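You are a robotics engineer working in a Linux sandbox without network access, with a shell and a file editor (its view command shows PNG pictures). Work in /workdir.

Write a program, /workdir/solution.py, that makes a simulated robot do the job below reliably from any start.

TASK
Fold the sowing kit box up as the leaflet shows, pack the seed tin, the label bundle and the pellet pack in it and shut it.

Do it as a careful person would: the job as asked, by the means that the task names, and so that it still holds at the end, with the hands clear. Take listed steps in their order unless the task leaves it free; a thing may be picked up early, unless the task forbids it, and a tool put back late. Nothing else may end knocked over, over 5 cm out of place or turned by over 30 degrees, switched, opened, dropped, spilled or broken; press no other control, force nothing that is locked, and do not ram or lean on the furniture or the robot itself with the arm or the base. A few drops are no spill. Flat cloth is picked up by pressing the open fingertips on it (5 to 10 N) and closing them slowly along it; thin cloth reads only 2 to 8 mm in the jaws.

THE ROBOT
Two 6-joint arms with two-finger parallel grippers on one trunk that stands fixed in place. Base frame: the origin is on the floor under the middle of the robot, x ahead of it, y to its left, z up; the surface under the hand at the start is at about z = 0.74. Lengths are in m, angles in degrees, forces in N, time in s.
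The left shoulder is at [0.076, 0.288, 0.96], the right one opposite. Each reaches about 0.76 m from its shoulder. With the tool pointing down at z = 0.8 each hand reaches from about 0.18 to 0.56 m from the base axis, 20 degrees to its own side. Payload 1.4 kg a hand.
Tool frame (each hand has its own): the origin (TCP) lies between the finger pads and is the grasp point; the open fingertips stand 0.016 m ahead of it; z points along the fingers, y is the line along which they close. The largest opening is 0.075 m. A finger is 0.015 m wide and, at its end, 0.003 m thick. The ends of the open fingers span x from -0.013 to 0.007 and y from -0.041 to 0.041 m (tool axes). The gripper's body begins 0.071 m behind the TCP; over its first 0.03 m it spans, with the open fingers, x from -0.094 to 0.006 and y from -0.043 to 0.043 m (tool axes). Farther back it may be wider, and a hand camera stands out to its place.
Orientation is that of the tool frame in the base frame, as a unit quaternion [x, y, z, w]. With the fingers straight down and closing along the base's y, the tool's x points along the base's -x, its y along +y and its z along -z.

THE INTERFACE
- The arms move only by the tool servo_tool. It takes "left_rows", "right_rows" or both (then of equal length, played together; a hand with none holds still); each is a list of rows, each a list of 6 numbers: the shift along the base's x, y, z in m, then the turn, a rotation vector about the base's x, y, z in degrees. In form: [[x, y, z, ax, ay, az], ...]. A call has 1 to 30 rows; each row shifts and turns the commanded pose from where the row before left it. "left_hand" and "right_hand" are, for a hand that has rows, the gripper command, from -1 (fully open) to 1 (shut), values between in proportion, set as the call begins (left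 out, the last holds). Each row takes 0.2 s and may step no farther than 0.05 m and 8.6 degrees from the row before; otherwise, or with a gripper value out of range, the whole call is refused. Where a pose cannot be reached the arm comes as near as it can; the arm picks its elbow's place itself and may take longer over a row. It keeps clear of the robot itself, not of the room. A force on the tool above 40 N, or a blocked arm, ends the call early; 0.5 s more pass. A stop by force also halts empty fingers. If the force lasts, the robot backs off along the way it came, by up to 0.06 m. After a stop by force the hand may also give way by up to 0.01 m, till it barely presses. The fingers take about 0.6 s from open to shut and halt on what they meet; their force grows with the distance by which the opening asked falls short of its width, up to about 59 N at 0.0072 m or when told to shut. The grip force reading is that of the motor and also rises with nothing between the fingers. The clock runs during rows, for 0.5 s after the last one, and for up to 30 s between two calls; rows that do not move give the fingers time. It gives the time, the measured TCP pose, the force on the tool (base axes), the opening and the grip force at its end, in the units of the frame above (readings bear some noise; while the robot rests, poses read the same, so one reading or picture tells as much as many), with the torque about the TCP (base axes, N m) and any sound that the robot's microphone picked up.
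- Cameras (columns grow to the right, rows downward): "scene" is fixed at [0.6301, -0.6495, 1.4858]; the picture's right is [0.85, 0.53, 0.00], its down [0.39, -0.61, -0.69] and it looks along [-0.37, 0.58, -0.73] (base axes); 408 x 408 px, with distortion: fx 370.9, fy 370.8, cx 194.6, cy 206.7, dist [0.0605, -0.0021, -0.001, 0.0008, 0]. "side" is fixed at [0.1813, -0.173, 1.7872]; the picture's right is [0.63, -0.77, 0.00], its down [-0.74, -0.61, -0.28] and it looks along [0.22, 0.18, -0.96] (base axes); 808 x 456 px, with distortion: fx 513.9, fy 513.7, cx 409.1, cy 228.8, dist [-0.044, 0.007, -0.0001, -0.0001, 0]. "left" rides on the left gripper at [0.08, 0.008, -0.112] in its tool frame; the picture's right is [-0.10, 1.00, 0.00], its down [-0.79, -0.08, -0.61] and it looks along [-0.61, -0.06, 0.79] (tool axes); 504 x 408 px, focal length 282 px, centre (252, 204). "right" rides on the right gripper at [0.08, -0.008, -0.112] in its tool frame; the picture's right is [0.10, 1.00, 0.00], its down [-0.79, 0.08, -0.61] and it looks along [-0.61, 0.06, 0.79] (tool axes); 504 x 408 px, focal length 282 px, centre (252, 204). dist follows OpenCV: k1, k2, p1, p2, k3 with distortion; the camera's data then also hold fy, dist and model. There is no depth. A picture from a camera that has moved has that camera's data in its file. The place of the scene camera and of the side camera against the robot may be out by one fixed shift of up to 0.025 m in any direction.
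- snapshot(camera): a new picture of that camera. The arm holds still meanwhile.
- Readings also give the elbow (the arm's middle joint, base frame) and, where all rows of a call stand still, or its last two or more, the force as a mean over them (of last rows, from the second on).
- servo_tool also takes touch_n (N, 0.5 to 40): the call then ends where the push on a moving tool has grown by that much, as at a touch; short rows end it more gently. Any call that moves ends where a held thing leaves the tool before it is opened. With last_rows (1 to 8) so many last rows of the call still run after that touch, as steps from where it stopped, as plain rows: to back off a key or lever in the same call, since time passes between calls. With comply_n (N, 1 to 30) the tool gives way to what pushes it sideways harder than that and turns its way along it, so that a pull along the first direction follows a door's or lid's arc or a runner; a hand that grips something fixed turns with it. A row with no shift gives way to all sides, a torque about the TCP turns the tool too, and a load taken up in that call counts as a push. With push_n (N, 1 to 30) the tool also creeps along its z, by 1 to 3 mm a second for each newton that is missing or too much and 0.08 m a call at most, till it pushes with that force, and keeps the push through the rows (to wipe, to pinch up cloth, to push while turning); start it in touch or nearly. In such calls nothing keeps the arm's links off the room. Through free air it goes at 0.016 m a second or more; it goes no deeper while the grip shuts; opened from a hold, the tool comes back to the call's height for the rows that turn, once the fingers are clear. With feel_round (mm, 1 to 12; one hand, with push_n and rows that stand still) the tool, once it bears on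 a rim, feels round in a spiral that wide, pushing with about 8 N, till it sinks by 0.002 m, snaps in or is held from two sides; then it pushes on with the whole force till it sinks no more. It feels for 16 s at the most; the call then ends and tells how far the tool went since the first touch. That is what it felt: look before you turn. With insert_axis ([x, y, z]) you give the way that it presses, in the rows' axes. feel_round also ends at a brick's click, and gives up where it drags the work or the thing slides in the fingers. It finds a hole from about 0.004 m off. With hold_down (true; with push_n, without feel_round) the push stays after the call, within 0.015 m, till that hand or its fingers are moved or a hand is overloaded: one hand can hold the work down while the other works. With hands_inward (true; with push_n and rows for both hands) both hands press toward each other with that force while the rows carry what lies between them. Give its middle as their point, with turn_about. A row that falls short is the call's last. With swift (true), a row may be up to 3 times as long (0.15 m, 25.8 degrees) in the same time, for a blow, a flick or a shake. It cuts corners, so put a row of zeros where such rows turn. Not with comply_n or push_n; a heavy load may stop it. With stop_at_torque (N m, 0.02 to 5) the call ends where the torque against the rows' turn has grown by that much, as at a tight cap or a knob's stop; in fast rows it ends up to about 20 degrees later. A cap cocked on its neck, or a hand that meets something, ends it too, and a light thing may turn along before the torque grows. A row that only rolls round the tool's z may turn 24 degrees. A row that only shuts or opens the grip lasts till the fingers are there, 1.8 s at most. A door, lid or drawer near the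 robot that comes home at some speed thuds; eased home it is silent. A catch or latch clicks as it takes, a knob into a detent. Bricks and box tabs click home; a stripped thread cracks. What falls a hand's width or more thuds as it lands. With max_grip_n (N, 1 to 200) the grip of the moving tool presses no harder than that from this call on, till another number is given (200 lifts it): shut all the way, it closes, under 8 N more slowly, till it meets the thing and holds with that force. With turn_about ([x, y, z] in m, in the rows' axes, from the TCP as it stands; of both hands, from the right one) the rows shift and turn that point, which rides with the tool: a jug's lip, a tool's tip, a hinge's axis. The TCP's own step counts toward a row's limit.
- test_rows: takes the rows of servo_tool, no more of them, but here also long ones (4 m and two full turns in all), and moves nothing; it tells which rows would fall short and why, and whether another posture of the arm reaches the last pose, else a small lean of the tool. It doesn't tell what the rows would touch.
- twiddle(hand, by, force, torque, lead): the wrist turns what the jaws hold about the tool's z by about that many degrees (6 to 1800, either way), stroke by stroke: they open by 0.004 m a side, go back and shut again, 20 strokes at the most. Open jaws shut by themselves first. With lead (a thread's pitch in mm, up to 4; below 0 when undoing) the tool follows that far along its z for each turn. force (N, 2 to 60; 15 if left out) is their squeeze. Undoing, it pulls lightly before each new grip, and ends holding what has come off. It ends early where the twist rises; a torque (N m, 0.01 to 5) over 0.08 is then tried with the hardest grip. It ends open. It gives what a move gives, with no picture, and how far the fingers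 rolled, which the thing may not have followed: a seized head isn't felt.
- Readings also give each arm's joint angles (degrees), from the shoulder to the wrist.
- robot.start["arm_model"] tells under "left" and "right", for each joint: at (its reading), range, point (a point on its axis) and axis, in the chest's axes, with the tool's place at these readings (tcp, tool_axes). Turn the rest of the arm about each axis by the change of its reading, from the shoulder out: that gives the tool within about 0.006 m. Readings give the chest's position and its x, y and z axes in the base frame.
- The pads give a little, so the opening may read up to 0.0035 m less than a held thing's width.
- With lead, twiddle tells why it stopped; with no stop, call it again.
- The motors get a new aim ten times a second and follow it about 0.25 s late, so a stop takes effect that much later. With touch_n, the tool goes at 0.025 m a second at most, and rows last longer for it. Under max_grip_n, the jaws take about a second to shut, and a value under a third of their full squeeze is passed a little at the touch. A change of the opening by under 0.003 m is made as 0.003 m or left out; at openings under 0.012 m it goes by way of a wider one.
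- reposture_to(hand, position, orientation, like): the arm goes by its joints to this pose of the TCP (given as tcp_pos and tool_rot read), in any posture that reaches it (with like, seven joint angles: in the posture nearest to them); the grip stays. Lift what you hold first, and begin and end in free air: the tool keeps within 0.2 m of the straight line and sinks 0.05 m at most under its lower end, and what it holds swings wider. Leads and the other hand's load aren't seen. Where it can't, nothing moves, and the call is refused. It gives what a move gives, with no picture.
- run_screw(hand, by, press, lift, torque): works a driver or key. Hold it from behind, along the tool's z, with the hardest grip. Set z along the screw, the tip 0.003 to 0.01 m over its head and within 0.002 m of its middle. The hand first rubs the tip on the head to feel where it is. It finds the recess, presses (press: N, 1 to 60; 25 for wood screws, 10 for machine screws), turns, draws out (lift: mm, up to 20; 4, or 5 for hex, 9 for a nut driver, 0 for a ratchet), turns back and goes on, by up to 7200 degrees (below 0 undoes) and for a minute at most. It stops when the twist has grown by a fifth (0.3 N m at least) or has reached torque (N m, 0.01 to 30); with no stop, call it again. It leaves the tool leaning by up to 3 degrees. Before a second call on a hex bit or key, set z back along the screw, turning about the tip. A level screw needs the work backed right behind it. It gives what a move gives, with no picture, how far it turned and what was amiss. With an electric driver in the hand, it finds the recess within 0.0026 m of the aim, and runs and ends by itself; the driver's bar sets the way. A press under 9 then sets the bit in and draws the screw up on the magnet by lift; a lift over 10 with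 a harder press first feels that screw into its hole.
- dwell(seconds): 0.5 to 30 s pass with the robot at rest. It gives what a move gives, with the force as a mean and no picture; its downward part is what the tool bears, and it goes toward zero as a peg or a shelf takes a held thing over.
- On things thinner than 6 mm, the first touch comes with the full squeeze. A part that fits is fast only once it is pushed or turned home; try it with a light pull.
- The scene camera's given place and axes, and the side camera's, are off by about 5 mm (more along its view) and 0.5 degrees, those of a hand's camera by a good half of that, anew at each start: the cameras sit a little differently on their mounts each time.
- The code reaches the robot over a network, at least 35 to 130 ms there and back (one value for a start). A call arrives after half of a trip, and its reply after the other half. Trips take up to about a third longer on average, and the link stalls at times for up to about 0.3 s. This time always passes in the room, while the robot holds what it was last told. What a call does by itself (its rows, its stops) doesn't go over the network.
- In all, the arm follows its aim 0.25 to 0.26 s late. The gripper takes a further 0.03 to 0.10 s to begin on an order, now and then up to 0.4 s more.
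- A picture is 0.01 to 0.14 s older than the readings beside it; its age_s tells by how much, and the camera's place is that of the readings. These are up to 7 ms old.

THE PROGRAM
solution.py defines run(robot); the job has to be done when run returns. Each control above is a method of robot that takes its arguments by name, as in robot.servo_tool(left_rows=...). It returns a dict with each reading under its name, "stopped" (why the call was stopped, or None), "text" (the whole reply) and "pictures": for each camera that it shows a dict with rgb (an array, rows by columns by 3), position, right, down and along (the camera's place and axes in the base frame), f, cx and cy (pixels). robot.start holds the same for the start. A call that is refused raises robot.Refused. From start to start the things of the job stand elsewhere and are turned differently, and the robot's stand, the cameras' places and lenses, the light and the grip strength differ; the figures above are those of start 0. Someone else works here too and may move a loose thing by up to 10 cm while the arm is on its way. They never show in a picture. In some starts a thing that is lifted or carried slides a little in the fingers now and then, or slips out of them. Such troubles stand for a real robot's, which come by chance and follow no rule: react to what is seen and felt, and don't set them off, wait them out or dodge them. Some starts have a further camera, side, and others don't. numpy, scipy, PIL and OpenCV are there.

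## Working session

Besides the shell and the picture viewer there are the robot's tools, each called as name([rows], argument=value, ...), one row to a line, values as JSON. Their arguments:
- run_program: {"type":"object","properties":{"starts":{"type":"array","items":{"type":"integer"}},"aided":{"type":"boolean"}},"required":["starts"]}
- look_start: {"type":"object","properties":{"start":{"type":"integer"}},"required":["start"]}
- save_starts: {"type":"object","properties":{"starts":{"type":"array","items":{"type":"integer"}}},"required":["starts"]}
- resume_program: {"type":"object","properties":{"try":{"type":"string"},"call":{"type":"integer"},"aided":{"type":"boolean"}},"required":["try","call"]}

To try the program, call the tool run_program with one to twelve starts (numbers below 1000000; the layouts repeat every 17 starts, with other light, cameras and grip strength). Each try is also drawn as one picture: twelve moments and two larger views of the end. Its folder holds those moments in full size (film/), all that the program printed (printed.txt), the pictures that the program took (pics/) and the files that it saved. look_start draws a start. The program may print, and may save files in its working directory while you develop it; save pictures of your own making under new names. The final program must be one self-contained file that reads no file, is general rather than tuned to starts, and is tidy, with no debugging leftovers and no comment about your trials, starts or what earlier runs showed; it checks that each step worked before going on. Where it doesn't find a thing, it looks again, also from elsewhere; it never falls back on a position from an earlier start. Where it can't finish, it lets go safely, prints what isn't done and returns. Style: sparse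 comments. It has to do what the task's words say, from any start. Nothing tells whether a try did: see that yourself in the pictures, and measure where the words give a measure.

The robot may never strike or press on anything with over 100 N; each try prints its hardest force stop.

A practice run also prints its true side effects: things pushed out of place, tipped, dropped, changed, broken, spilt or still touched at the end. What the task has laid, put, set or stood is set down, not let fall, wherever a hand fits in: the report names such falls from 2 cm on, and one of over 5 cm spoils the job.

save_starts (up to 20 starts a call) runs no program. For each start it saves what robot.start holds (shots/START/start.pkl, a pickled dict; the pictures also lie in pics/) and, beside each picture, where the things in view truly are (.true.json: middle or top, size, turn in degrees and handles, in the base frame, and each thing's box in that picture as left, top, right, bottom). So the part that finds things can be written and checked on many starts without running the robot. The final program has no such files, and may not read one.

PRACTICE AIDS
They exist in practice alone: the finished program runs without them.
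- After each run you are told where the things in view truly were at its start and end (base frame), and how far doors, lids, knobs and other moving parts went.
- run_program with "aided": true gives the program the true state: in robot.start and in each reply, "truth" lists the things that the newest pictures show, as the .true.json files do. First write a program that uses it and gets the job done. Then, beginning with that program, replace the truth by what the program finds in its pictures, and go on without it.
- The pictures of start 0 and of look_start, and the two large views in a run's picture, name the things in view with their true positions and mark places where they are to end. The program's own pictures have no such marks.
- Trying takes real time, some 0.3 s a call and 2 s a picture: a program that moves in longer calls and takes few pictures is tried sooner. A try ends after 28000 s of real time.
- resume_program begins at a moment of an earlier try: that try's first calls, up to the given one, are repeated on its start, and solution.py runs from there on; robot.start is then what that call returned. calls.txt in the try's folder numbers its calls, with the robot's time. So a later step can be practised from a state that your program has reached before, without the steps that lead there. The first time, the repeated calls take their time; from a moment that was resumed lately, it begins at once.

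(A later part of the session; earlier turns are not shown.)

```bash
cd /workdir && cat src/e_job.py && cat src/j_main.py
```

```text
PARK = {'left': vec(15, 0, 100, 60, 0, 0), 'right': vec(-15, 0, 100, 60, 0, 0)}
FRONT = ['front wall', 'wall top', 'inner wall']
ROLLED = {'front wall': 90, 'wall top': 80, 'inner wall': 100, 'left front ear': 90, 'right front ear': 90}
SPRUNG_BACK = 52
NOSE = vec(0.0015, 0, TIP)
CORNERS = np.array([NOSE + (x, y, 0) for x in (-0.0055, 0.0055) for y in (-0.003, 0.003)])
GRASP = vec(0, 0, 0.012)
GRIP = 18
SLIP = 0.26
INSIDE = [(0, 0.04), (0.03, 0.04), (-0.03, 0.04), (0, 0.025), (0, 0.055)]
FLOOR = [(0, -0.015), (0, -0.03), (0, 0), (0.02, -0.02), (-0.02, -0.02)]
DRAG_SPOTS = [('base', (0, 0)), ('lid', (0, 0.2)), ('front wall', (0, -0.1)), ('inner wall', (0, -0.155)), ('lid', (0, 0.25)),
              ('back wall', (0, 0.1)), ('lid', (0.05, 0.2)), ('lid', (-0.05, 0.2)), ('base', (0.04, -0.02)), ('base', (-0.04, -0.02))]
PLACES = {'seed tin': (-0.036, -0.011, 0), 'label bundle': (0, 0.038, 0), 'pellet pack': (0.028, -0.014, 90)}


def astride(out, roll, lean, flip):
    """Tool axes with the jaws across a crease: rolled about it and leant along it."""
    along = np.cross(out, EZ)
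    z = -EZ * cosd(lean) + along * sind(lean)
    return rot(along, roll) @ np.c_[np.cross(flip * out, z), flip * out, z]


def leaning(azimuth, tilt, spin):
    """Tool axes with the fingers down and the hand leant toward an azimuth."""
    return rot(EZ, azimuth) @ rot(EY, tilt) @ rot(EZ, spin - azimuth) @ DOWN


def upright_axes():
    R = leaning(*grid(range(0, 360, 45), (0, 15, 30, 42), range(0, 360, 30)))
    return R[np.unique(np.round(R.reshape(-1, 9), 3) + 0.0, axis=0, return_index=True)[1]]


UPRIGHT = upright_axes()
LOWEST = CORNERS[np.argmin(UPRIGHT[:, 2] @ CORNERS.T, axis=1)]


def low_corner(R):
    return 0.0015 + np.clip(-R[2, 0] * 0.05, -0.0055, 0.0055)


def moved(hand, q, shift):
    """Joint angles with the tool shifted, or raised at the shoulder where that is out of reach."""
    p, R = fk(hand, q)
    there, margin = ik(hand, p + shift, R)
    return there if margin > 1 else np.clip(q + vec(0, -150, 0, 0, 0, 0) * shift[2], *LIMITS.T)


def worth(room):
    """The first millimetres of room count most, and with none it cannot be done."""
    return np.where(room > 0, 20 * np.tanh(np.maximum(room, 0) / 9), -np.inf)


def cheapest_climb(costs):
    """The cheapest way through rows of costs that never goes to a lower column: its columns and its cost."""
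    totals = list(itertools.accumulate(costs, lambda before, row: np.minimum.accumulate(before) + row))
    columns = [costs.shape[1] - 1]
    for total in totals[::-1]:
        columns.append(np.argmin(total[:columns[-1] + 1]))
    return columns[:0:-1], totals[-1].min()


class Job:
    def __init__(self, robot):
        self.arms = Arms(robot)
        self.eyes = Eyes(self.arms)
        self.box = Box(0.4, 0.15, 0)
        self.leaflet = Leaflet(vec(0.53, -0.15, TABLE), vec(0.53, 0.6, TABLE))
        self.table, self.home, self.items = None, None, {}
        self.holder, self.held_at, self.taken = None, None, None
        self.tries, self.trim, self.calibrated, self.doing = collections.Counter(), collections.Counter(), False, 'find the box'
        self.slides, self.attempt, self.dice, self.righted = 0, 1, np.random.default_rng(0), set()

    def rooms(self, hand, q, width, slabs=(), tip=0.012):
        """How much room each posture leaves to the trunk, the table, the leaflet and the things, in steps of 2 mm."""
        p, R = fk(hand, q)
        spheres = arm_spheres(hand, q, width)
        gap = np.minimum(trunk_gap(spheres), (spheres[..., 18:, 2] - spheres[..., 18:, 3]).min(-1) - TABLE)
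        shape = hand_points(hand, round(width, 3))
        shape = shape[shape[:, 2] < TIP - tip]
        points = p[..., None, :] + shape @ np.swapaxes(R, -1, -2)
        gap = np.minimum(gap, ((points[..., 2] - TABLE) / np.clip((TIP - shape[:, 2]) / 0.1, 0.12, 1)).min(-1))
        gap = np.minimum(gap, self.leaflet.gap(spheres))
        slabs = list(slabs) + [item.slab() for name, item in self.items.items() if name != self.taken and not (self.taken and self.packed(name))]
        return 500 * np.minimum(gap, 3 * (slab_gap(points, slabs) - 0.002))

    def room(self, hand, q, width, slabs=(), other=None, tip=0.012):
        other = self.arms.spheres(OTHER[hand]) if other is None else other
        return min(self.rooms(hand, q, width, slabs, tip).min(), 500 * sphere_gap(arm_spheres(hand, q, width), other).min())

    def whim(self):
        """A cost that makes a new try go about it in another way."""
        return self.dice.uniform(0, 4 * min(self.attempt - 1, 3))

    def choose(self, options, what):
        """The option with most room. Each is (cost, hand, joints, margin, keywords for room, result)."""
        best, result = -np.inf, None
        options = [(cost + self.whim(), *rest) for cost, *rest in options]
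        for cost, hand, q, margin, keywords, value in sorted(options, key=lambda o: o[0] - min(o[3], 20)):
            if min(margin, 20) - cost <= best or margin < 2:
                continue
            room = min(margin, 20, self.room(hand, q, **keywords))
            if room > 0 and room - cost > best:
                best, result = room - cost, value
        if result is None:
            raise OutOfReach(f'no way to reach {what}')
        return result

    def travel(self, hand, goal, width=None, rest=0):
        """Through free air to the joint angles of the goal."""
        arms = self.arms
        start = arms.aimed(hand)
        opening = max(arms.width(hand), width or 0)

        aside = 0.07 * SIDE[hand] * EY
        vias = [[], [PARK[hand]]] + [[moved(hand, goal, aside + (x, 0, 0.03))] for x in (0, -0.05, 0.05)]
        best = None
        for height, via in itertools.product((0, 0.04, 0.08, 0.14), vias):
            knots = [start, moved(hand, start, height * EZ), *via, moved(hand, goal, height * EZ), goal]
            path = np.vstack([np.linspace(a, b, int(np.abs(b - a).max() / 5) + 2)[1:] for a, b in zip(knots, knots[1:])])
            room = min(self.room(hand, path, opening, self.box.slabs(), tip=-0.1), 12)
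            if best is None or room - 0.03 * len(path) > best[0]:
                best = room - 0.03 * len(path), path, room
            if room == 12:
                break
        ends = self.room(hand, vec(start, goal), opening, self.box.slabs(), tip=-0.1)
        if best[2] < min(ends, 0) - 1:
            raise Trouble(f'no free way for the {hand} hand')
        arms.move(hand, np.vstack([best[1]] + [goal] * rest), width, step=0.045, turn=8, max_grip_n=200)

    def park(self, hand):
        if np.abs(self.arms.aimed(hand) - PARK[hand]).max() > 3:
            self.travel(hand, PARK[hand])
        if self.arms.adrift[hand]:
            self.arms.rehome(hand, PARK[hand])

    def go_home(self):
        if self.box.angles['front wall'] > 80:
            return self.tow(self.home)
        flat = [n for n in self.box.flat() if n != 'wall top']
        spots = [s for n, s in DRAG_SPOTS if n in flat and self.on_table(vec(self.box.world(vec(*s, 0)), self.home.world(vec(*s, 0)))).min() > 0.012]
        self.shift(self.home, spots)

    def astray(self):
        return max(abs(self.box.x - self.home.x) / 0.008, abs(self.box.y - self.home.y) / 0.018, abs(wrap(self.box.yaw - self.home.yaw)) / 3.5)

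    def ears(self, end, least, *arguments):
        for word in HANDS:
            name = f'{word} {end} ear'
            if self.box.angles[name] < (least if self.tries[f'turn the {name} in'] < 3 else 62):
                yield f'turn the {name} in', functools.partial(self.fold_ear, name, *arguments), [name], [f'{word} side']

    def steps(self):
        """What is still to do, in order: what it is called, the action, the creases it changes and those it may stir."""
        a, do = self.box.angles, functools.partial
        sides = [('left', -1), ('right', 1)]
        walls = ['left side', 'right side']
        rolled = a['front wall'] > 80
        flat = bool(a['back wall'] + a['lid'] < 12)
        if a['back wall'] + a['lid'] > 166:
            return
        for name in SIZES:
            if name not in self.items and not self.calibrated and self.tries[f'find the {name}'] < 2:
                yield f'find the {name}', do(self.search, name), None, None
        for name, item in self.items.items():
            if flat and not (rolled and self.packed(name)) and self.in_the_way(item):
                yield f'put the {name} aside', do(self.put_aside, name), [], []
        if self.astray() > (1.6 if rolled else 3 if self.calibrated else 1) * max(self.slides - 2, 1):
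            yield 'slide the box within reach', self.go_home, [], []
        if not self.calibrated:
            yield 'measure the blank', self.calibrate, None, None
        if not rolled:
            for name in walls:
                if a[name] < 11:
                    yield f'lift the {name}', do(self.lift_edge, name, [0, 0.03, -0.03]), [name], []
            for word, s in sides:
                name, holds = f'{word} side', [(s * x, y) for y in (0.03, -0.03, 0.06, -0.06, 0.1, -0.1) for x in (-0.01, -0.04)]
                if a[name] < (40 if max(a[f'{word} front ear'], a[f'{word} back ear']) > 30 else 86 if self.tries[f'fold the {name} up'] < 3 else 65):
                    yield f'fold the {name} up', do(self.fold_over, name, 168, [0, 0.03, -0.03], holds, 12), family(name), []
            if sum(a[name] for name in FRONT) < 11:
                yield 'lift the inner wall', do(self.lift_edge, 'inner wall', [0, 0.02, -0.02]), ['inner wall'], FRONT[:1]
            yield from self.ears('front', 62, 155, [(0, 0.06), (0, 0.1), (0, 0.15), (0, 0.2)])
            yield from self.ears('back', 82, 160, [(0, -0.1), (0, -0.15)] if a['front wall'] < 10 else FLOOR, 20)
            down = a['front wall'] < 30 and a['wall top'] + a['inner wall'] < 75
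            for name in walls:
                if name not in self.righted and (a[name] < 78 or not down):
                    yield f'push the {name} upright', do(self.right_side, name, INSIDE + [(0, 0.1), (0, 0.15)]), [], family(name)
            if down:
                yield 'fold the front wall up', do(self.raise_front, INSIDE), ['front wall', 'inner wall'], walls
            yield 'roll the front wall over the ears', do(self.roll_front, INSIDE), FRONT, walls
        if self.arms.clicks < 2 and self.tries['click the tabs home'] < 4:
            yield 'click the tabs home', self.seat_front, FRONT, []
        if a['back wall'] < 15:
            yield from self.ears('back', 80, 160, FLOOR + [(0, 0.18)] * flat, 20)
        if flat:
            for word, s in sides:
                name = f'{word} lid wing'
                if a[name] < 11:
                    yield f'lift the {name}', do(self.lift_edge, name, [-s * 0.013, s * 0.012]), [name], []
            if a['lid flap'] < 11:
                yield 'lift the lid flap', do(self.lift_edge, 'lid flap', [0, 0.02, -0.02]), ['lid flap'], []
            for word, s in sides:
                name, holds = f'{word} lid wing', [(s * x, y) for y in (0.135, 0.16, 0.11) for x in (-0.06, -0.035, 0)]
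                if a[name] < 90:
                    yield f'fold the {name} in', do(self.fold_over, name, 176, [-s * 0.013, s * 0.012], holds, 12), [name], []
            if a['lid flap'] < 45:
                yield 'fold the lid flap in', do(self.fold_over, 'lid flap', 120, [0, 0.03, -0.03], [(0, 0.14), (0, 0.16), (0, 0.11)]), ['lid flap'], []
            yield 'lift the lid', do(self.lift_lid, FLOOR), ['back wall', 'lid'], ['lid flap']
        if a['back wall'] < 22 or not self.tries['fold the back wall up']:
            yield 'fold the back wall up', do(self.raise_back, FLOOR), ['back wall', 'lid'], ['lid flap']
        for name in SIZES:
            if name not in self.items:
                yield f'find the {name}', do(self.search, name), None, None
            if not self.packed(name):
                yield f'pack the {name}', do(self.pack, name), [], []
        yield 'shut the lid', self.shut_lid, ['back wall', 'lid', 'lid flap'], []

    def recover(self):
        """Lets go of whatever the hands hold and takes them up out of the way."""
        arms = self.arms
        arms.fleeing, self.holder = True, None
        for hand in HANDS:
            with contextlib.suppress(Trouble):
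                q = arms.joints(hand)
                p, R = fk(hand, q)
                arms.move(hand, q, step=0.02)
                if arms.reading[hand + '_grip_force'] > 4 and arms.width(hand) > 0.002:
                    if self.taken and p[2] > TABLE + 0.02:
                        with contextlib.suppress(Trouble):
                            arms.move(hand, moved(hand, q, (TABLE + 0.012 - p[2]) * EZ), step=0.005, touch_n=6)
                        q = arms.joints(hand)
                    arms.jaws(hand, min(arms.width(hand) + (0.012 if self.taken else 0.045), WIDE))
                if p[2] < TABLE + 0.12:
                    back = moved(hand, q, -0.05 * R[:, 2])
                    arms.move(hand, [back, moved(hand, back, 0.05 * EZ)], step=0.015)
        for hand in HANDS:
            with contextlib.suppress(Trouble):
                self.park(hand)
        arms.fleeing = False

    def persist(self, action, *arguments):
        for self.attempt in (1, 2, 3):
            try:
                return action(*arguments)
            except Trouble as trouble:
                say('TROUBLE', trouble)
                if self.attempt == 3:
                    raise
                self.recover()

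    def work(self):
        self.persist(self.survey)
        tries = self.tries
        while step := next(self.steps(), None):
            self.doing, action, changed, loose = step
            tries[self.doing] += 1
            self.slides = self.slides + 1 if action == self.go_home else 0
            if tries[self.doing] > (30 if self.slides else 10):
                raise Trouble('every try failed')
            self.attempt = 1 if self.slides else tries[self.doing]
            say('STEP', self.doing, tries[self.doing])
            try:
                action()
            except OutOfReach as trouble:
                say('REACH', trouble)
                if self.astray() < 1:
                    self.home = self.homes()[tries[self.doing] % 5]
                changed, loose = [], []
                try:
                    self.go_home()
                except Trouble:
                    self.recover()
            except Trouble as trouble:
                say('TROUBLE', trouble)
                self.recover()
            if changed is not None:
                self.persist(self.look, changed, loose)
        for hand in HANDS:
            self.park(hand)


def run(robot):
    job = Job(robot)
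    try:
        job.work()
    except Trouble as trouble:
        job.recover()
        print(f'Not done: could not {job.doing} ({trouble}), nor what follows it.')
```

```bash
cd /workdir && python dev/tuck.py 086 2>&1 | cut -c1-230 | head -70; cat dev/tuck.py
```

```text
086_start34 rest 55 -57/-1.1 -> {'BW': 50, 'L': 38, 'LF': 68} 
    (-72,108|90 58 69|32 tip-79,100) (-65,95|90 60 87|31 tip-71,85) (-55,89|89 60 107|35 tip-56,82) (-43,89|91 51 104|47 tip-55,99) (-41,82|91 53 106|49 tip-55,94) (-35,72|91 56 117|54 tip-49,85)
086_start34 rest 68 -49/-0.8 -> {'BW': 88, 'L': 95, 'LF': 85} 
    (-68,98|89 64 70|24 tip-81,85) (-59,91|87 70 93|15 tip-67,65) (-54,85|86 70 110|23 tip-54,65) (-53,77|88 71 119|24 tip-50,59)
086_start35 rest 18 -51/-1.1 -> {'BW': 52, 'L': 52, 'LF': -6} 
    (-77,119|91 56 28|32 tip-87,131) (-72,102|91 56 28|25 tip-87,131) (-61,91|91 56 28|13 tip-87,131) (-46,96|91 53 26|-1 tip-82,141) (-40,88|91 55 16|-16 tip-84,143) (-40,78|91 61 -4|-30 tip-87,139)
086_start35 rest -6 -60/-7.1 -> {'BW': 50, 'L': 51, 'LF': 2} 
    (-68,95|86 78 12|11 tip-100,92) (-47,96|86 76 7|-9 tip-98,102) (-44,85|90 80 7|-20 tip-107,76)
086_start35 rest 2 -60/-7.2 -> {'BW': 50, 'L': 52, 'LF': 2} 
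    (-76,120|85 73 2|28 tip-92,117) (-73,103|86 76 2|19 tip-97,105) (-63,93|86 78 2|6 tip-99,99) (-47,97|85 76 2|-7 tip-95,108) (-47,87|90 80 2|-16 tip-107,80)
086_start35 rest 2 -60/-7.3 -> {'BW': 50, 'L': 52, 'LF': 1} 
    (-73,131|85 72 2|30 tip-91,120) (-76,111|85 74 2|25 tip-93,114) (-68,98|86 77 2|12 tip-98,102) (-54,99|85 76 2|0 tip-95,108) (-43,97|85 76 2|-11 tip-95,108) (-43,88|90 80 2|-19 tip-107,80)
086_start35 rest 1 -60/-7.8 -> {'BW': 50, 'L': 52, 'LF': 1} 
    (-75,121|85 72 1|28 tip-91,121) (-72,102|86 76 1|17 tip-97,106) (-64,91|86 79 1|6 tip-100,97) (-45,94|86 78 1|-11 tip-99,100) (-44,85|90 82 1|-19 tip-108,74)
086_start35 rest 1 -60/-9.3 -> {'BW': 50, 'L': 52, 'LF': 1} 
    (-73,131|85 75 1|29 tip-94,112) (-76,110|85 75 1|25 tip-94,112) (-71,97|86 78 1|15 tip-99,100) (-55,97|86 77 1|-0 tip-98,103) (-45,99|86 76 1|-9 tip-97,106) (-46,88|90 86 1|-19 tip-109,62)
086_start35 rest 1 -60/-6.6 -> {'BW': 50, 'L': 52, 'LF': 1} 
    (-72,129|85 72 1|28 tip-91,121) (-77,109|85 75 1|25 tip-94,112) (-67,97|86 78 1|11 tip-99,100) (-50,97|86 76 1|-5 tip-97,106) (-48,88|90 80 1|-14 tip-107,81)
086_start36 rest 62 -49/0.8 -> {'BW': 88, 'L': 93, 'LF': 87} 
    (-70,104|91 61 67|23 tip-84,90) (-66,94|89 65 82|23 tip-75,77) (-56,86|88 66 109|27 tip-56,70) (-47,88|91 59 125|33 tip-45,79) (-47,80|91 63 130|33 tip-43,71) (-46,71|91 67 135|34 tip-41,64)
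086_start37 rest 57 -49/-1.2 -> {'BW': 88, 'L': 93, 'LF': 87} 
    (-71,104|91 63 57|19 tip-90,90) (-67,92|88 69 70|19 tip-83,74) (-56,88|85 73 99|15 tip-62,61) (-43,85|88 65 130|30 tip-40,73) (-44,79|91 66 140|29 tip-37,67) (-43,72|91 70 146|29 tip-34,62)
086_start42 rest 54 -49/-0.1 -> {'BW': 50, 'L': 45, 'LF': 1} 
    (-73,110|91 61 54|23 tip-89,98) (-67,97|91 62 78|23 tip-79,81) (-60,91|90 62 98|27 tip-65,77) (-32,90|88 48 73|35 tip-62,128) (-27,81|91 46 69|27 tip-67,128) (-26,72|91 47 78|39 tip-65,120)
086_start42 rest 1 -60/-1.6 -> {'BW': 52, 'L': 53, 'LF': -6} 
    (-77,125|88 61 1|29 tip-81,144) (-68,106|83 61 1|13 tip-68,158) (-66,93|83 61 1|3 tip-68,158) (-47,98|83 61 1|-9 tip-68,158) (-43,95|83 61 1|-14 tip-68,158) (-43,86|88 64 -7|-22 tip-83,141)
086_start42 rest -6 -60/-1.8 -> {'BW': 88, 'L': 96, 'LF': -72} 
    (-76,124|84 67 -6|29 tip-79,143) (-71,103|83 64 -6|11 tip-71,154) (-63,93|82 63 -6|-3 tip-66,159) (-47,96|82 62 -6|-14 tip-64,162) (-46,87|85 69 -13|-17 tip-81,139) (-47,77|89 72 -33|-22 tip-84,129)
086_start42 rest -72 -60/-2.6 -> {'BW': 50, 'L': 57, 'LF': -27} 
    (-57,97|84 68 -37|-12 tip-63,155) (-49,87|83 64 -37|-34 tip-52,167) (-48,80|86 76 -37|-16 tip-81,128) (-49,72|87 78 -42|-18 tip-83,122) (-80,95|90 84 -67|33 tip-78,105)
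086_start42 rest -27 -60/-3.2 -> {'BW': 50, 'L': 57, 'LF': -28} 
    (-78,129|84 68 -27|29 tip-69,151) (-75,107|83 65 -27|3 tip-61,161) (-68,96|83 65 -27|-10 tip-61,161) (-51,98|83 64 -27|-19 tip-59,164) (-45,95|83 64 -27|-24 tip-59,164) (-45,86|86 74 -33|-16 tip-80,132)
086_start42 rest -28 -60/-2.2 -> {'BW': 50, 'L': 57, 'LF': -28} 
    (-77,129|84 67 -28|27 tip-67,154) (-71,106|82 63 -28|-6 tip-54,169) (-65,96|82 63 -28|-17 tip-54,169) (-50,96|82 62 -28|-26 tip-51,171) (-44,96|82 62 -28|-28 tip-51,171) (-43,87|85 73 -31|-18 tip-78,137)
086_start42 rest -28 -60/-4.6 -> {'BW': 50, 'L': 57, 'LF': -28} 
    (-78,129|85 71 -28|34 tip-76,141) (-72,107|84 67 -28|6 tip-67,154) (-69,95|83 66 -28|-9 tip-62,159) (-51,96|83 65 -28|-19 tip-60,162) (-50,88|87 74 -34|-10 tip-82,130) (-54,77|90 74 -38|-14 tip-86,123)
086_start43 rest 59 -53/-0.7 -> {'BW': 88, 'L': 93, 'LF': 87} 
    (-71,105|91 60 67|25 tip-83,93) (-67,92|88 65 80|28 tip-75,80) (-54,86|85 71 104|22 tip-58,66) (-46,87|89 59 122|38 tip-44,83) (-40,80|91 61 135|38 tip-38,76) (-36,72|91 66 146|39 tip-33,70)
086_start46 rest 58 -49/-0.2 -> {'BW': 88, 'L': 94, 'LF': 86} 
    (-74,107|91 60 59|27 tip-86,98) (-68,95|91 62 81|25 tip-77,80) (-58,88|91 62 104|27 tip-62,73) (-47,89|91 56 120|38 tip-47,85) (-45,80|91 63 130|33 tip-43,71)
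086_start47 rest 60 -49/0.1 -> {'BW': 88, 'L': 95, 'LF': 85} 
    (-71,104|91 61 63|24 tip-86,92) (-66,93|90 65 80|21 tip-78,75) (-54,85|88 67 109|25 tip-56,68) (-55,78|91 68 118|23 tip-53,58)
086_start49 rest 53 -49/-0.1 -> {'BW': 88, 'L': 92, 'LF': 87} 
    (-73,108|90 60 60|28 tip-84,100) (-66,94|90 62 83|28 tip-74,82) (-56,88|87 68 102|22 tip-60,68) (-44,87|91 59 127|34 tip-43,79) (-44,80|91 64 133|32 tip-41,69) (-41,73|91 68 142|33 tip-36,64)
086_start50 rest 58 -51/0.3 -> {'BW': 50, 'L': 41, 'LF': 69} 
    (-73,106|90 58 72|34 tip-78,98) (-65,95|89 60 90|34 tip-67,87) (-57,89|89 60 106|36 tip-56,82) (-42,88|91 52 108|46 tip-53,95) (-41,81|91 54 112|49 tip-51,90) (-41,72|91 58 116|50 tip-51,81)
086_start50 rest 69 -52/-0.9 -> {'BW': 88, 'L': 95, 'LF': 85} 
    (-68,106|88 62 69|27 tip-79,94) (-64,93|86 67 83|27 tip-72,79) (-54,87|85 68 105|28 tip-56,73) (-50,87|86 66 114|30 tip-50,74) (-50,80|87 68 120|30 tip-47,67) (-50,72|90 69 128|30 tip-45,60)
import glob,re,sys,numpy as np
c=lambda a:np.cos(np.radians(a));s=lambda a:np.sin(np.radians(a))
for p in sys.argv[1:]:
  for d in sorted(glob.glob(f'/workdir/runs/{p}*')):
    A={'BW':0,'L':0,'LF':0};on=False;out=[]
    for l in open(d+'/out.txt'):
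        if l.startswith('#') or l.startswith('LOOK'):
            for k,v in re.findall(r' (BW|L|LF)=(-?\d+)',l): A[k]=int(v)
        if l.startswith('shut '): front=re.search(r' (left|right) \[',l)[1][0].upper();on=True;out=[];rest=A['LF'];held=''
        if on and l.startswith('  lid held'): held=l.split()[2]+'/'+l.split()[3]
        if on and l.startswith('#'):
            m=re.search(front+r'\[(-?\d+) (-?\d+) (-?\d+)\]',l)
            if m and A['L']>45 and A['BW']>70 and int(m[3])>70 and int(m[2])>-85 and A['L']<88 and ' L[' in l and ' R[' in l:
                y,z=int(m[2]),int(m[3]);a=A['BW'];b=a+A['L'];f=b+A['LF']
                cy,cz=76.5+47.8*c(a)+143.3*c(b),1.5+47.8*s(a)+143.3*s(b)
                out.append(f"({y},{z}|{A['BW']} {A['L']} {A['LF']}|{(y-cy)*c(f)+(z-cz)*s(f):.0f} tip{cy+42.5*c(f):.0f},{cz+42.5*s(f):.0f})")
        if on and l.startswith('LOOK'):
            on=False;print(d.split('/')[-1],'rest',rest,held,'->',A,'\n   ',' '.join(out[:6]))
```

```bash
cd /workdir && cat sx ss seg; grep -n "STEP\|LOOK\|TROUBLE\|surprise" runs/086_start35/out.txt | sed -n '/fold the lid flap/,$p' | cut -c1-260 | head -50
```

```text
#!/bin/bash
# only the retries and troubles of the given runs
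for r in "$@"; do for d in /workdir/runs/$r*; do echo "=== $(basename $d)"; awk '/^(LOOK|SURVEY|CALIBRATE|SEARCH)/{split($2,a,"#");n=a[2]} /^STEP/{ if ($NF>1 && $0!~/slide/) printf "%s@%s; ", substr($0,6), n } /^(REACH|TROUBLE|FAILED|CRASH|STOPPED|DONE)|surprise/{printf "<%s> ", substr($0,1,70)} END{print ""}' $d/out.txt | sed 's/the //g'; done; done
#!/bin/bash
# short logs of the given runs
for r in "$@"; do for d in /workdir/runs/$r*; do echo "=== $(basename $d)"; grep -E '^[^# ]|^  [a-z]|stopped|CRASH|Error|File' $d/out.txt | cut -c1-${W:-190}; done; done
#!/bin/bash
# seg RUN FROM TO : full log between two call numbers
./oe $1 | awk -v a=$2 -v b=$3 '{ if (match($0,/^#[0-9]+/)) n=substr($0,2,RLENGTH-1)+0; if (n>=a && n<=b) print }' | cut -c1-${W:-230}
868:STEP fold the lid flap in 1
899:LOOK #638 t1158 cpu1.8 box 388 -41 -0.5 err 1.0 -0.0 -0.2 FW=90? WT=80 IW=99? LF=59(-2) LS=92(-2) LFE=90 LBE=96 LLW=103(-8) RS=92(+3) RFE=90? RBE=91 RLW=104(+4)
900:STEP lift the lid 1
934:LOOK #664 t1199 cpu3.7 box 386 -41 0.2 err -0.6 -0.1 0.1 FW=90 WT=80 IW=99 BW=18(-3) L=-0(+4) LF=59 LS=92(-2) LFE=90 LBE=96 LLW=103(-8) RS=92?(+3) RFE=90? RBE=91 RLW=104(+4)
935:STEP fold the back wall up 1
981:LOOK #694 t1248 cpu4.0 box 388 -44 -0.5 err 0.7 -2.7 -0.6 FW=90 WT=80 IW=99 BW=41 LF=18(+12) LS=92(-2) LFE=90 LBE=97 LLW=103(-8) RS=92(+3) RFE=90 RBE=91 RLW=103(+4)
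982:STEP pack the seed tin 1
996:TROUBLE the seed tin is not in the jaws
1003:LOOK #713 t1285 cpu0.8 box 387 -42 -0.4 err 0.4 -1.2 -0.4 FW=90 WT=80 IW=99 BW=41 LF=18(+12) LS=92(-2) LFE=90 LBE=97 LLW=103(-8) RS=92?(+3) RFE=90 RBE=91 RLW=103(+4)
1004:STEP pack the seed tin 2
1031:LOOK #739 t1329 cpu1.5 box 387 -42 -0.4 err 0.0 -1.3 -0.4 FW=90 WT=80 IW=99 BW=41? LF=18(+12) LS=92(-2) LFE=90 LBE=97 LLW=103(-8) RS=92(+3) RFE=90 RBE=91? RLW=103(+4)
1032:STEP pack the label bundle 1
1047:LOOK #754 t1361 cpu1.5 box 387 -42 -0.5 err 0.2 -1.4 -0.5 FW=90 WT=80 IW=99 BW=41? LF=18(+12) LS=92(-2) LFE=90 LBE=97 LLW=103(-8) RS=92(+3) RFE=90 RBE=91? RLW=103(+4)
1048:STEP pack the label bundle 2
1074:LOOK #779 t1401 cpu1.4 box 387 -42 -0.5 err 0.1 -1.3 -0.5 FW=90 WT=80 IW=99 BW=41? LF=18(+12) LS=92(-2) LFE=90 LBE=97 LLW=103(-8) RS=92(+3) RFE=90 RBE=91? RLW=103(+4) bundle[8 3]1
1075:STEP pack the pellet pack 1
1100:LOOK #803 t1444 cpu1.5 box 387 -42 -0.5 err 0.1 -1.2 -0.5 FW=90 WT=80 IW=99 BW=41? LF=18(+12) LS=92(-2) LFE=90 LBE=97 LLW=103(-8) RS=92(+3) RFE=90 RBE=91? RLW=103(+4) bundle[-17 1]-3
1101:STEP shut the lid 1
1160:LOOK #846 t1501 cpu3.8 box 391 -35 -0.2 err 1.6 -0.1 0.0 FW=90 WT=80 IW=99 BW=52 L=52(-10) LF=-6(+44) LS=92(-2) LFE=90 LBE=90(+8) LLW=102(-10) RS=92(+3) RFE=90 RBE=89?(+2) RLW=103(-11) ed tin[5 6] bundle[-17 2]-3
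1161:STEP shut the lid 2
1213:LOOK #885 t1555 cpu3.9 box 388 -59 -0.7 err -0.5 -1.2 0.2 FW=90 WT=80 IW=99 BW=50(+2) L=51(-7) LF=2(+28) LS=92(-2) LFE=90 LBE=89(+8) LLW=102(-10) RS=91(+3) RFE=90 RBE=90? RLW=102(-10) bundle[-20 -3]-2
1214:STEP shut the lid 3
1265:LOOK #922 t1608 cpu3.9 box 384 -77 -0.7 err -3.5 -2.0 -0.4 FW=90 WT=80 IW=99 BW=50(+2) L=52(-2) LF=2(+9) LS=91(-2) LFE=90 LBE=89(+8) LLW=102(-10) RS=91(+3) RFE=90 RBE=90? RLW=102(-10) bundle[-22 -4]-2
1266:STEP slide the box within reach 5
1280:   surprise lid flap 11 4 794
1281:LOOK #936 t1634 cpu1.6 box 388 -38 -0.4 err -3.0 2.5 -0.2 FW=90 WT=80 IW=99 BW=49?(+3) L=51(-2) LF=2(+3) LS=91(-2) LFE=90 LBE=89(+8) LLW=102(-10) RS=91?(+3) RFE=90 RBE=89?(+2) RLW=102(-10) ed tin[-0 6] bundle[-21 1]-3
1282:STEP shut the lid 4
1334:LOOK #974 t1685 cpu4.1 box 390 -55 -0.5 err -2.4 -0.6 0.2 FW=90 WT=80 IW=99 BW=50(+2) L=52(-10) LF=1(+33) LS=91(-2) LFE=90 LBE=89(+8) LLW=102(-10) RS=91(+3) RFE=90 RBE=90?(+2) RLW=102(-10) bundle[-21 -3]-2
1335:STEP shut the lid 5
1386:LOOK #1011 t1738 cpu4.1 box 389 -70 -0.3 err -2.6 -1.3 -0.1 FW=90 WT=80 IW=99 BW=50(+2) L=52(-3) LF=1(+14) LS=91(-2) LFE=90 LBE=89(+8) LLW=102(-10) RS=91(+3) RFE=90 RBE=90?(+2) RLW=102(-10) bundle[-21 -2]-2
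1387:STEP slide the box within reach 6
1401:   surprise lid flap 15 8 795
1402:LOOK #1025 t1766 cpu1.8 box 389 -36 -0.5 err -0.1 5.1 0.4 FW=90 WT=80 IW=99 BW=50(+2) L=52(-3) LF=1(+7) LS=91(-2) LFE=90 LBE=89(+8) LLW=102(-10) RS=91(+3) RFE=90 RBE=89?(+2) RLW=102(-10) ed tin[3 11] bundle[-19 3]-2
1403:STEP shut the lid 6
1455:LOOK #1063 t1818 cpu2.7 box 385 -55 -0.8 err -2.1 -2.7 0.1 FW=90 WT=80 IW=99 BW=50(+2) L=52(-2) LF=1(+12) LS=91(-2) LFE=90 LBE=89(+8) LLW=102(-10) RS=91(+3) RFE=90 RBE=90?(+2) RLW=102(-10) bundle[-21 -3]-2
1456:STEP shut the lid 7
1507:LOOK #1101 t1870 cpu4.0 box 385 -72 -1.0 err -1.2 -1.6 -0.0 FW=90 WT=80 IW=99 BW=50(+2) L=52(-10) LF=1(+32) LS=91(-2) LFE=90 LBE=89(+8) LLW=102(-10) RS=91(+3) RFE=90 RBE=90?(+2) RLW=102(-10) ed tin[2 6] bundle[-20 -2]-3
1508:STEP slide the box within reach 7
1524:LOOK #1117 t1899 cpu1.5 box 389 -36 -0.4 err 0.4 4.9 -0.2 FW=90 WT=80 IW=99 BW=50(+2) L=52(-9) LF=1(+32) LS=91(-2) LFE=90 LBE=89(+8) LLW=102(-10) RS=91(+3) RFE=90 RBE=89?(+2) RLW=102(-10) ed tin[3 13] bundle[-18 4]-2 t pack[2 6]1
```

```bash
cd /workdir && cat src/h_items.py
```

```text
    def grasps(self, item):
        """Ways to take a thing across its width: the tool's axes in its frame and the tool's point at its middle."""
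        turn, lean, flip = grid(range(0, 180, 20) if item.round else [0], (0, 15, -15, 30, -30, 40, -40, 48, -48), (1, -1))
        R = vec(*[rot(EZ, t) @ astride(EY, 0, a, f) for t, a, f in zip(turn, lean, flip)])
        depth = (0.008 - 0.0055 * np.abs(sind(lean))) / cosd(lean)
        return R, np.c_[0 * lean - 0.001, 0 * lean, TIP - depth], np.abs(lean)

    def carries(self, item, goals):
        """For each way to take a thing its best goals, by merit. Goals are (cost, place, yaw)."""
        costs, places, yaws = map(np.array, zip(*goals))
        costs = costs + 0.02 * np.abs(wrap(yaws - item.yaw))
        R, points, leans = self.grasps(item)
        slabs, found = raised([self.box]), []

        def merits(hand, q, margin, width):
            return worth(np.minimum(margin - 3, self.rooms(hand, q, width, slabs)))

        for hand in HANDS:
            axes = rot(EZ, item.yaw) @ R
            start = merits(hand, *ik(hand, item.place + GRASP - apply(axes, points), axes), min(item.size[1] + 0.03, WIDE)) - 0.2 * leans
            for i in np.argsort(-start)[:min(np.isfinite(start).sum(), 50)]:
                axes = rot(EZ, yaws) @ R[i]
                q, margin = ik(hand, places + GRASP - axes @ points[i], axes)
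                k = np.argsort(np.where(margin > 6, costs, np.inf))[:50]
                total = start[i] + merits(hand, q[k], margin[k], item.size[1] + 0.004) - costs[k] - self.whim()
                n = np.argmax(total)
                if total[n] > -np.inf:
                    found.append((total[n], hand, R[i], points[i], Item(item.name, places[k[n]], yaws[k[n]])))
        return sorted(found, key=lambda f: -f[0])

    def routes(self, item, goal, R):
        """Ways as rows of x, y and yaw: about straight to the goal, or along the lid with the hand's narrow side toward it."""
        box, turn = self.box, wrap(goal.yaw - item.yaw)
        across = unit(np.cross(goal.place - item.place, EZ) + 1e-6)
        bends = [(item.place + goal.place) / 2 + d * across for d in (0, -0.08, 0.08)] + [box.world(vec(x, 0, 0)) for x in (-0.14, 0.14)]
        vias = [[(*p[:2], item.yaw + t / 2)] for p in bends for t in (turn, turn - 360 * np.sign(turn))[:1 + (abs(turn) > 90)]]
        if box.local(item.place)[1] > 0.1:
            passing = item.yaw + wrap(box.yaw - np.degrees(np.arctan2(R[1, 0], R[0, 0])) - item.yaw + vec(-90, 90))
            vias += [[(*box.world(vec(x, y, 0))[:2], yaw) for y in (0.33, 0.02)] for x in (-0.16, -0.142, 0.142, 0.16) for yaw in passing]
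        for via in vias:
            knots = vec((*item.place[:2], item.yaw), *via, (*goal.place[:2], via[-1][2] + wrap(goal.yaw - via[-1][2])))
            yield np.vstack([np.linspace(a, b, int(np.linalg.norm((b - a) * (80, 80, 0.15))) + 5) for a, b in zip(knots, knots[1:])])

    def carry_path(self, hand, item, goal, R, point):
        """A low way from where a thing lies to above its goal that keeps the hand well clear of the box, and its cost."""
        heights, slabs = vec(0.012, 0.036, 0.064, 0.085, 0.11, 0.14, 0.19), raised([self.box])
        things = slabs + [other.slab() for name, other in self.items.items() if name != item.name]
        body = hand_points(hand, round(item.size[1], 3))
        best, result = np.inf, None
        for way in self.routes(item, goal, R):
            frames, places = rot(EZ, way[:, 2])[:, None], way[:, None] * (1, 1, 0) + (TABLE + heights[:, None]) * EZ
            tools = places + GRASP - frames @ R @ point
            q, margin = ik(hand, tools, frames @ R)
            if margin.max(1).min() < 2:
                continue
            load = places[..., None, :] + item.outline() @ np.swapaxes(frames, -1, -2)
            free = (margin > 2) & (self.rooms(hand, q, item.size[1], slabs) > 0) & (slab_gap(load, things) > 0.008)
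            free &= (self.leaflet.gap(np.concatenate([load, 0 * load[..., :1]], -1)) > 0.01) & (self.on_table(places) > 0)
            wrist = arm_spheres(hand, q, item.size[1])[..., [1, 2, 18, 19, 20], :3]
            gap = np.minimum(slab_gap(tools[..., None, :] + body @ np.swapaxes(frames @ R, -1, -2), slabs, 0.022), slab_gap(wrist, slabs, 0.06) - 0.038)
            costs = np.where(free, 2.5 * np.maximum(heights, 4 * heights - 0.2) + 5 * (1 - gap / 0.022) ** 3, np.inf)
            levels, cost = cheapest_climb(np.maximum(costs, np.r_[costs[1:], costs[-1:]]))
            if cost < best:
                best, result = cost, q[np.arange(len(way)), levels]
        return result, best

    def carry(self, name, goals, best=-np.inf):
        """Takes a thing to the best of these goals; tells whether there was a way to one with so much merit."""
        arms, item = self.arms, self.items[name]
        self.taken, plan = name, None
        for merit, hand, R, point, goal in self.carries(item, goals)[:40]:
            if merit - 5 > best:
                total = merit - self.carry_path(hand, item, goal, R, point)[1]
                if total > best:
                    best, plan = total, (hand, R, point, goal)
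        if plan is None:
            return False
        hand, R, point, goal = plan
        say('carry', name, round(best, 1), hand, fmt(-(rot(EZ, item.yaw) @ R)[:, 2], 2), 'to', fmt(goal.place * 1e3, 0), round(goal.yaw))
        self.park(OTHER[hand])
        axes, width = rot(EZ, item.yaw) @ R, item.size[1]
        self.travel(hand, moved(hand, solve(hand, item.place + GRASP, axes, point), 0.08 * EZ), min(width + 0.035, WIDE))
        item = self.look_again(hand, item)
        axes, (path, _) = rot(EZ, item.yaw) @ R, self.carry_path(hand, item, goal, R, point)
        if path is None:
            raise Trouble(f'the {name} lies otherwise than it seemed')
        lead = arms.settle(hand, item.place + GRASP + 0.025 * EZ, axes, point, 0.002)
        arms.move(hand, solve(hand, item.place + GRASP + lead, axes, point), step=0.01)
        lead = arms.settle(hand, item.place + GRASP, axes, point, 0.002, lead)
        held = arms.jaws(hand, 0, GRIP)
        say('  held', round(held * 1e3, 1))
        if abs(held - width) > 0.007:
            raise Trouble(f'the {name} is not in the jaws')
        axes = rot(EZ, goal.yaw) @ R
        arms.move(hand, path, step=0.025, carry=True)
        above = np.r_[goal.place[:2], fk(hand, path[-1])[0][2] + (axes @ point)[2]]
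        lead = arms.settle(hand, above, axes, point, 0.002, carry=True)
        arms.move(hand, solve(hand, goal.place + GRASP + lead + 0.008 * EZ, axes, point), step=0.012, carry=True)
        lead = arms.settle(hand, goal.place + GRASP + 0.005 * EZ, axes, point, 0.002, lead, carry=True)
        arms.move(hand, solve(hand, goal.place + GRASP + lead, axes, point, -2 * EZ), step=0.005)
        self.items[name] = goal
        arms.jaws(hand, held + 0.009)
        here = solve(hand, arms.point(hand, point), axes, point)
        arms.move(hand, [moved(hand, here, h * EZ) for h in (0.02, 0.05, 0.08)], step=0.02)
        return True

    def look_again(self, hand, item):
        """Makes sure, from just above it, that a thing still lies where it was seen."""
        self.arms.move(hand, [self.arms.aimed(hand)])
        self.note_items([self.eyes.take(hand)], [item.name])
        seen = self.items.get(item.name)
        if seen is None:
            raise Trouble(f'the {item.name} is gone')
        seen.yaw = item.yaw + (0 if item.round else wrap(seen.yaw - item.yaw, 180))
        if np.linalg.norm(seen.place - item.place) > 0.025 or abs(seen.yaw - item.yaw) > 15:
            raise Trouble(f'the {item.name} has moved')
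        return seen

    def inspect(self, name):
        """Looks at a thing from near by."""
        place = self.items[name].place
        hand = 'left' if place[1] > 0 else 'right'
        self.park(OTHER[hand])
        self.note_items([self.view(hand, place, 180, 50, 0.32)], [name])
        if name not in self.items:
            raise Trouble(f'the {name} is gone')
        return self.items[name]

    def pull(self, name):
        """Draws a thing that cannot be grasped where it lies toward a hand, under a fingertip."""
        arms, item, options = self.arms, self.inspect(name), []
        swing, tilt, spin = grid((-20, 0, 20), (0, 20, 35, 45, 52, 58, 63), range(0, 360, 30))
        for hand, along, bearing in itertools.product(HANDS, (0, -0.25, 0.25), (0, -30, 30, -60, 60)):
            place = item.place + item.size[2] * EZ + along * item.size[0] * rot(EZ, item.yaw)[:, 0]
            toward = np.degrees(np.arctan2(*(shoulder(hand) - place)[1::-1]))
            way = np.linspace(0, 0.1, 4)[:, None] * rot(EZ, toward + bearing)[:, 0]
            others = [other.slab() for other in self.items.values() if other.name != item.name] + self.box.slabs()
            if slab_gap((item.points() + way[1:, None]).reshape(-1, 3), others) > 0.005:
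                R = leaning(toward + swing, tilt, spin)
                q, margin = ik(hand, (place + way)[:, None] - R @ NOSE, R)
                keywords = dict(width=0, slabs=raised([self.box]), other=arm_spheres(OTHER[hand], PARK[OTHER[hand]], WIDE))
                options += [(0.1 * (tilt[i] + abs(bearing)) + 20 * abs(along), hand, q[:, i], margin[:, i].min(), keywords,
                             (hand, R[i], place, way[-1])) for i in range(len(R))]
        hand, R, place, way = self.choose(options, 'the ' + item.name)
        say('pull', item.name, hand, fmt(-R[:, 2], 2), fmt(place * 1e3, 0), fmt(way * 1e3, 0))
        point = vec(low_corner(R), 0, TIP)
        self.take_hold((hand, place - 0.03 * way, R, point, 4))
        arms.move(hand, [solve(hand, self.holder[1] + t * way, R, point, 15 * way - 4 * EZ) for t in np.linspace(0, 1, 6)], step=0.008)
        self.let_go()
        self.items[name] = Item(name, item.place + way, item.yaw)
        self.inspect(name)

    def workspace(self):
        """Points that the blank covers on its way home, with those that the fingers need round it there."""
        box, home = self.box, self.home
        way = vec(home.x - box.x, home.y - box.y, wrap(home.yaw - box.yaw))
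        card = np.vstack([MARKS[name][0][::3] for name in PANELS] + [MARKS[name][2] for name in PANELS])
        around = grid(np.arange(-0.14, 0.15, 0.02), np.arange(-0.19, 0.34, 0.02), [0]).T
        return np.vstack([Box(*(vec(box.x, box.y, box.yaw) + t * way)).world(card) for t in np.linspace(0, 1, 8)] + [home.world(around)])

    def on_table(self, points):
        """How far inside the table's edge each point lies."""
        return -(points[..., :2] @ self.table[:, :2].T + self.table[:, 2]).max(-1)

    def in_the_way(self, item):
        return cdist(item.points()[:, :2], self.workspace()[:, :2]).min() < 0.012

    def put_aside(self, name):
        item, workspace, goals = self.items[name], self.workspace()[:, :2], []
        others = np.vstack([other.points()[:, :2] for other in self.items.values() if other.name != name] + [[[0, 0]]])
        for x, y, yaw in grid(np.arange(0.24, 0.62, 0.02), np.arange(-0.5, 0.51, 0.02), (0, 90)[:2 - item.round]).T:
            there = Item(name, (x, y, TABLE), yaw)
            points = there.points()[:16]
            if self.on_table(points).min() > 0.015 and cdist(points[:, :2], others).min() > 0.04:
                room = cdist(points[:, :2], workspace).min()
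                reach = min(np.linalg.norm((there.place - shoulder(h))[:2]) for h in HANDS)
                if room > 0.022:
                    cost = 15 * np.linalg.norm(there.place - item.place) + 150 * (max(0.04 - room, 0) + max(reach - 0.46, 0))
                    cost += 25 * np.linalg.norm(there.place - self.home.world(vec(0, 0, 0)))
                    goals += [(cost, there.place, yaw + a) for a in (range(0, 360, 45) if item.round else (0, 180))]
        if not goals:
            raise OutOfReach(f'no place to put the {name} aside')
        if not self.carry(name, goals):
            self.pull(name)

    def packed(self, name):
        return name in self.items and (np.abs(self.box.local(self.items[name].place)[:2]) < 0.072).all()

    def relocate(self, box):
        """Notes a new state of the box, with the things in it."""
        for name, item in self.items.items():
            if self.packed(name):
                self.items[name] = Item(name, box.world(self.box.local(item.place)), item.yaw + box.yaw - self.box.yaw)
        self.box = box

    def pack(self, name):
        box, goals = self.box, []
        inside = [other.slab() for other in self.items.values() if self.packed(other.name)]
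        for mirror in (1, -1):
            slots = {n: Item(n, box.world(vec(mirror * x, y, CARD)), box.yaw + yaw) for n, (x, y, yaw) in PLACES.items() if not self.packed(n)}
            crowded = sum(slab_gap((slot.points() + slot.place) / 2, inside) < 0.004 for slot in slots.values())
            slot = slots[name]
            for dx, dy, turn in grid((0, -0.005, 0.005), (0, -0.006, 0.006), range(0, 360, 20 if slot.round else 180)).T:
                there = Item(name, slot.place + box.axes @ (dx, dy, 0), slot.yaw + turn)
                on_top = slab_gap((there.points() + there.place) / 2, inside) < 0.004
                goals.append((600 * np.hypot(dx, dy) + 100 * (crowded + on_top), there.place + 0.02 * on_top * EZ, there.yaw))
        if not self.carry(name, goals, 10 - 8 * self.attempt):
            if self.astray() > 1:
                raise OutOfReach(f'no way to carry the {name} to the box')
            self.put_aside(name)
```

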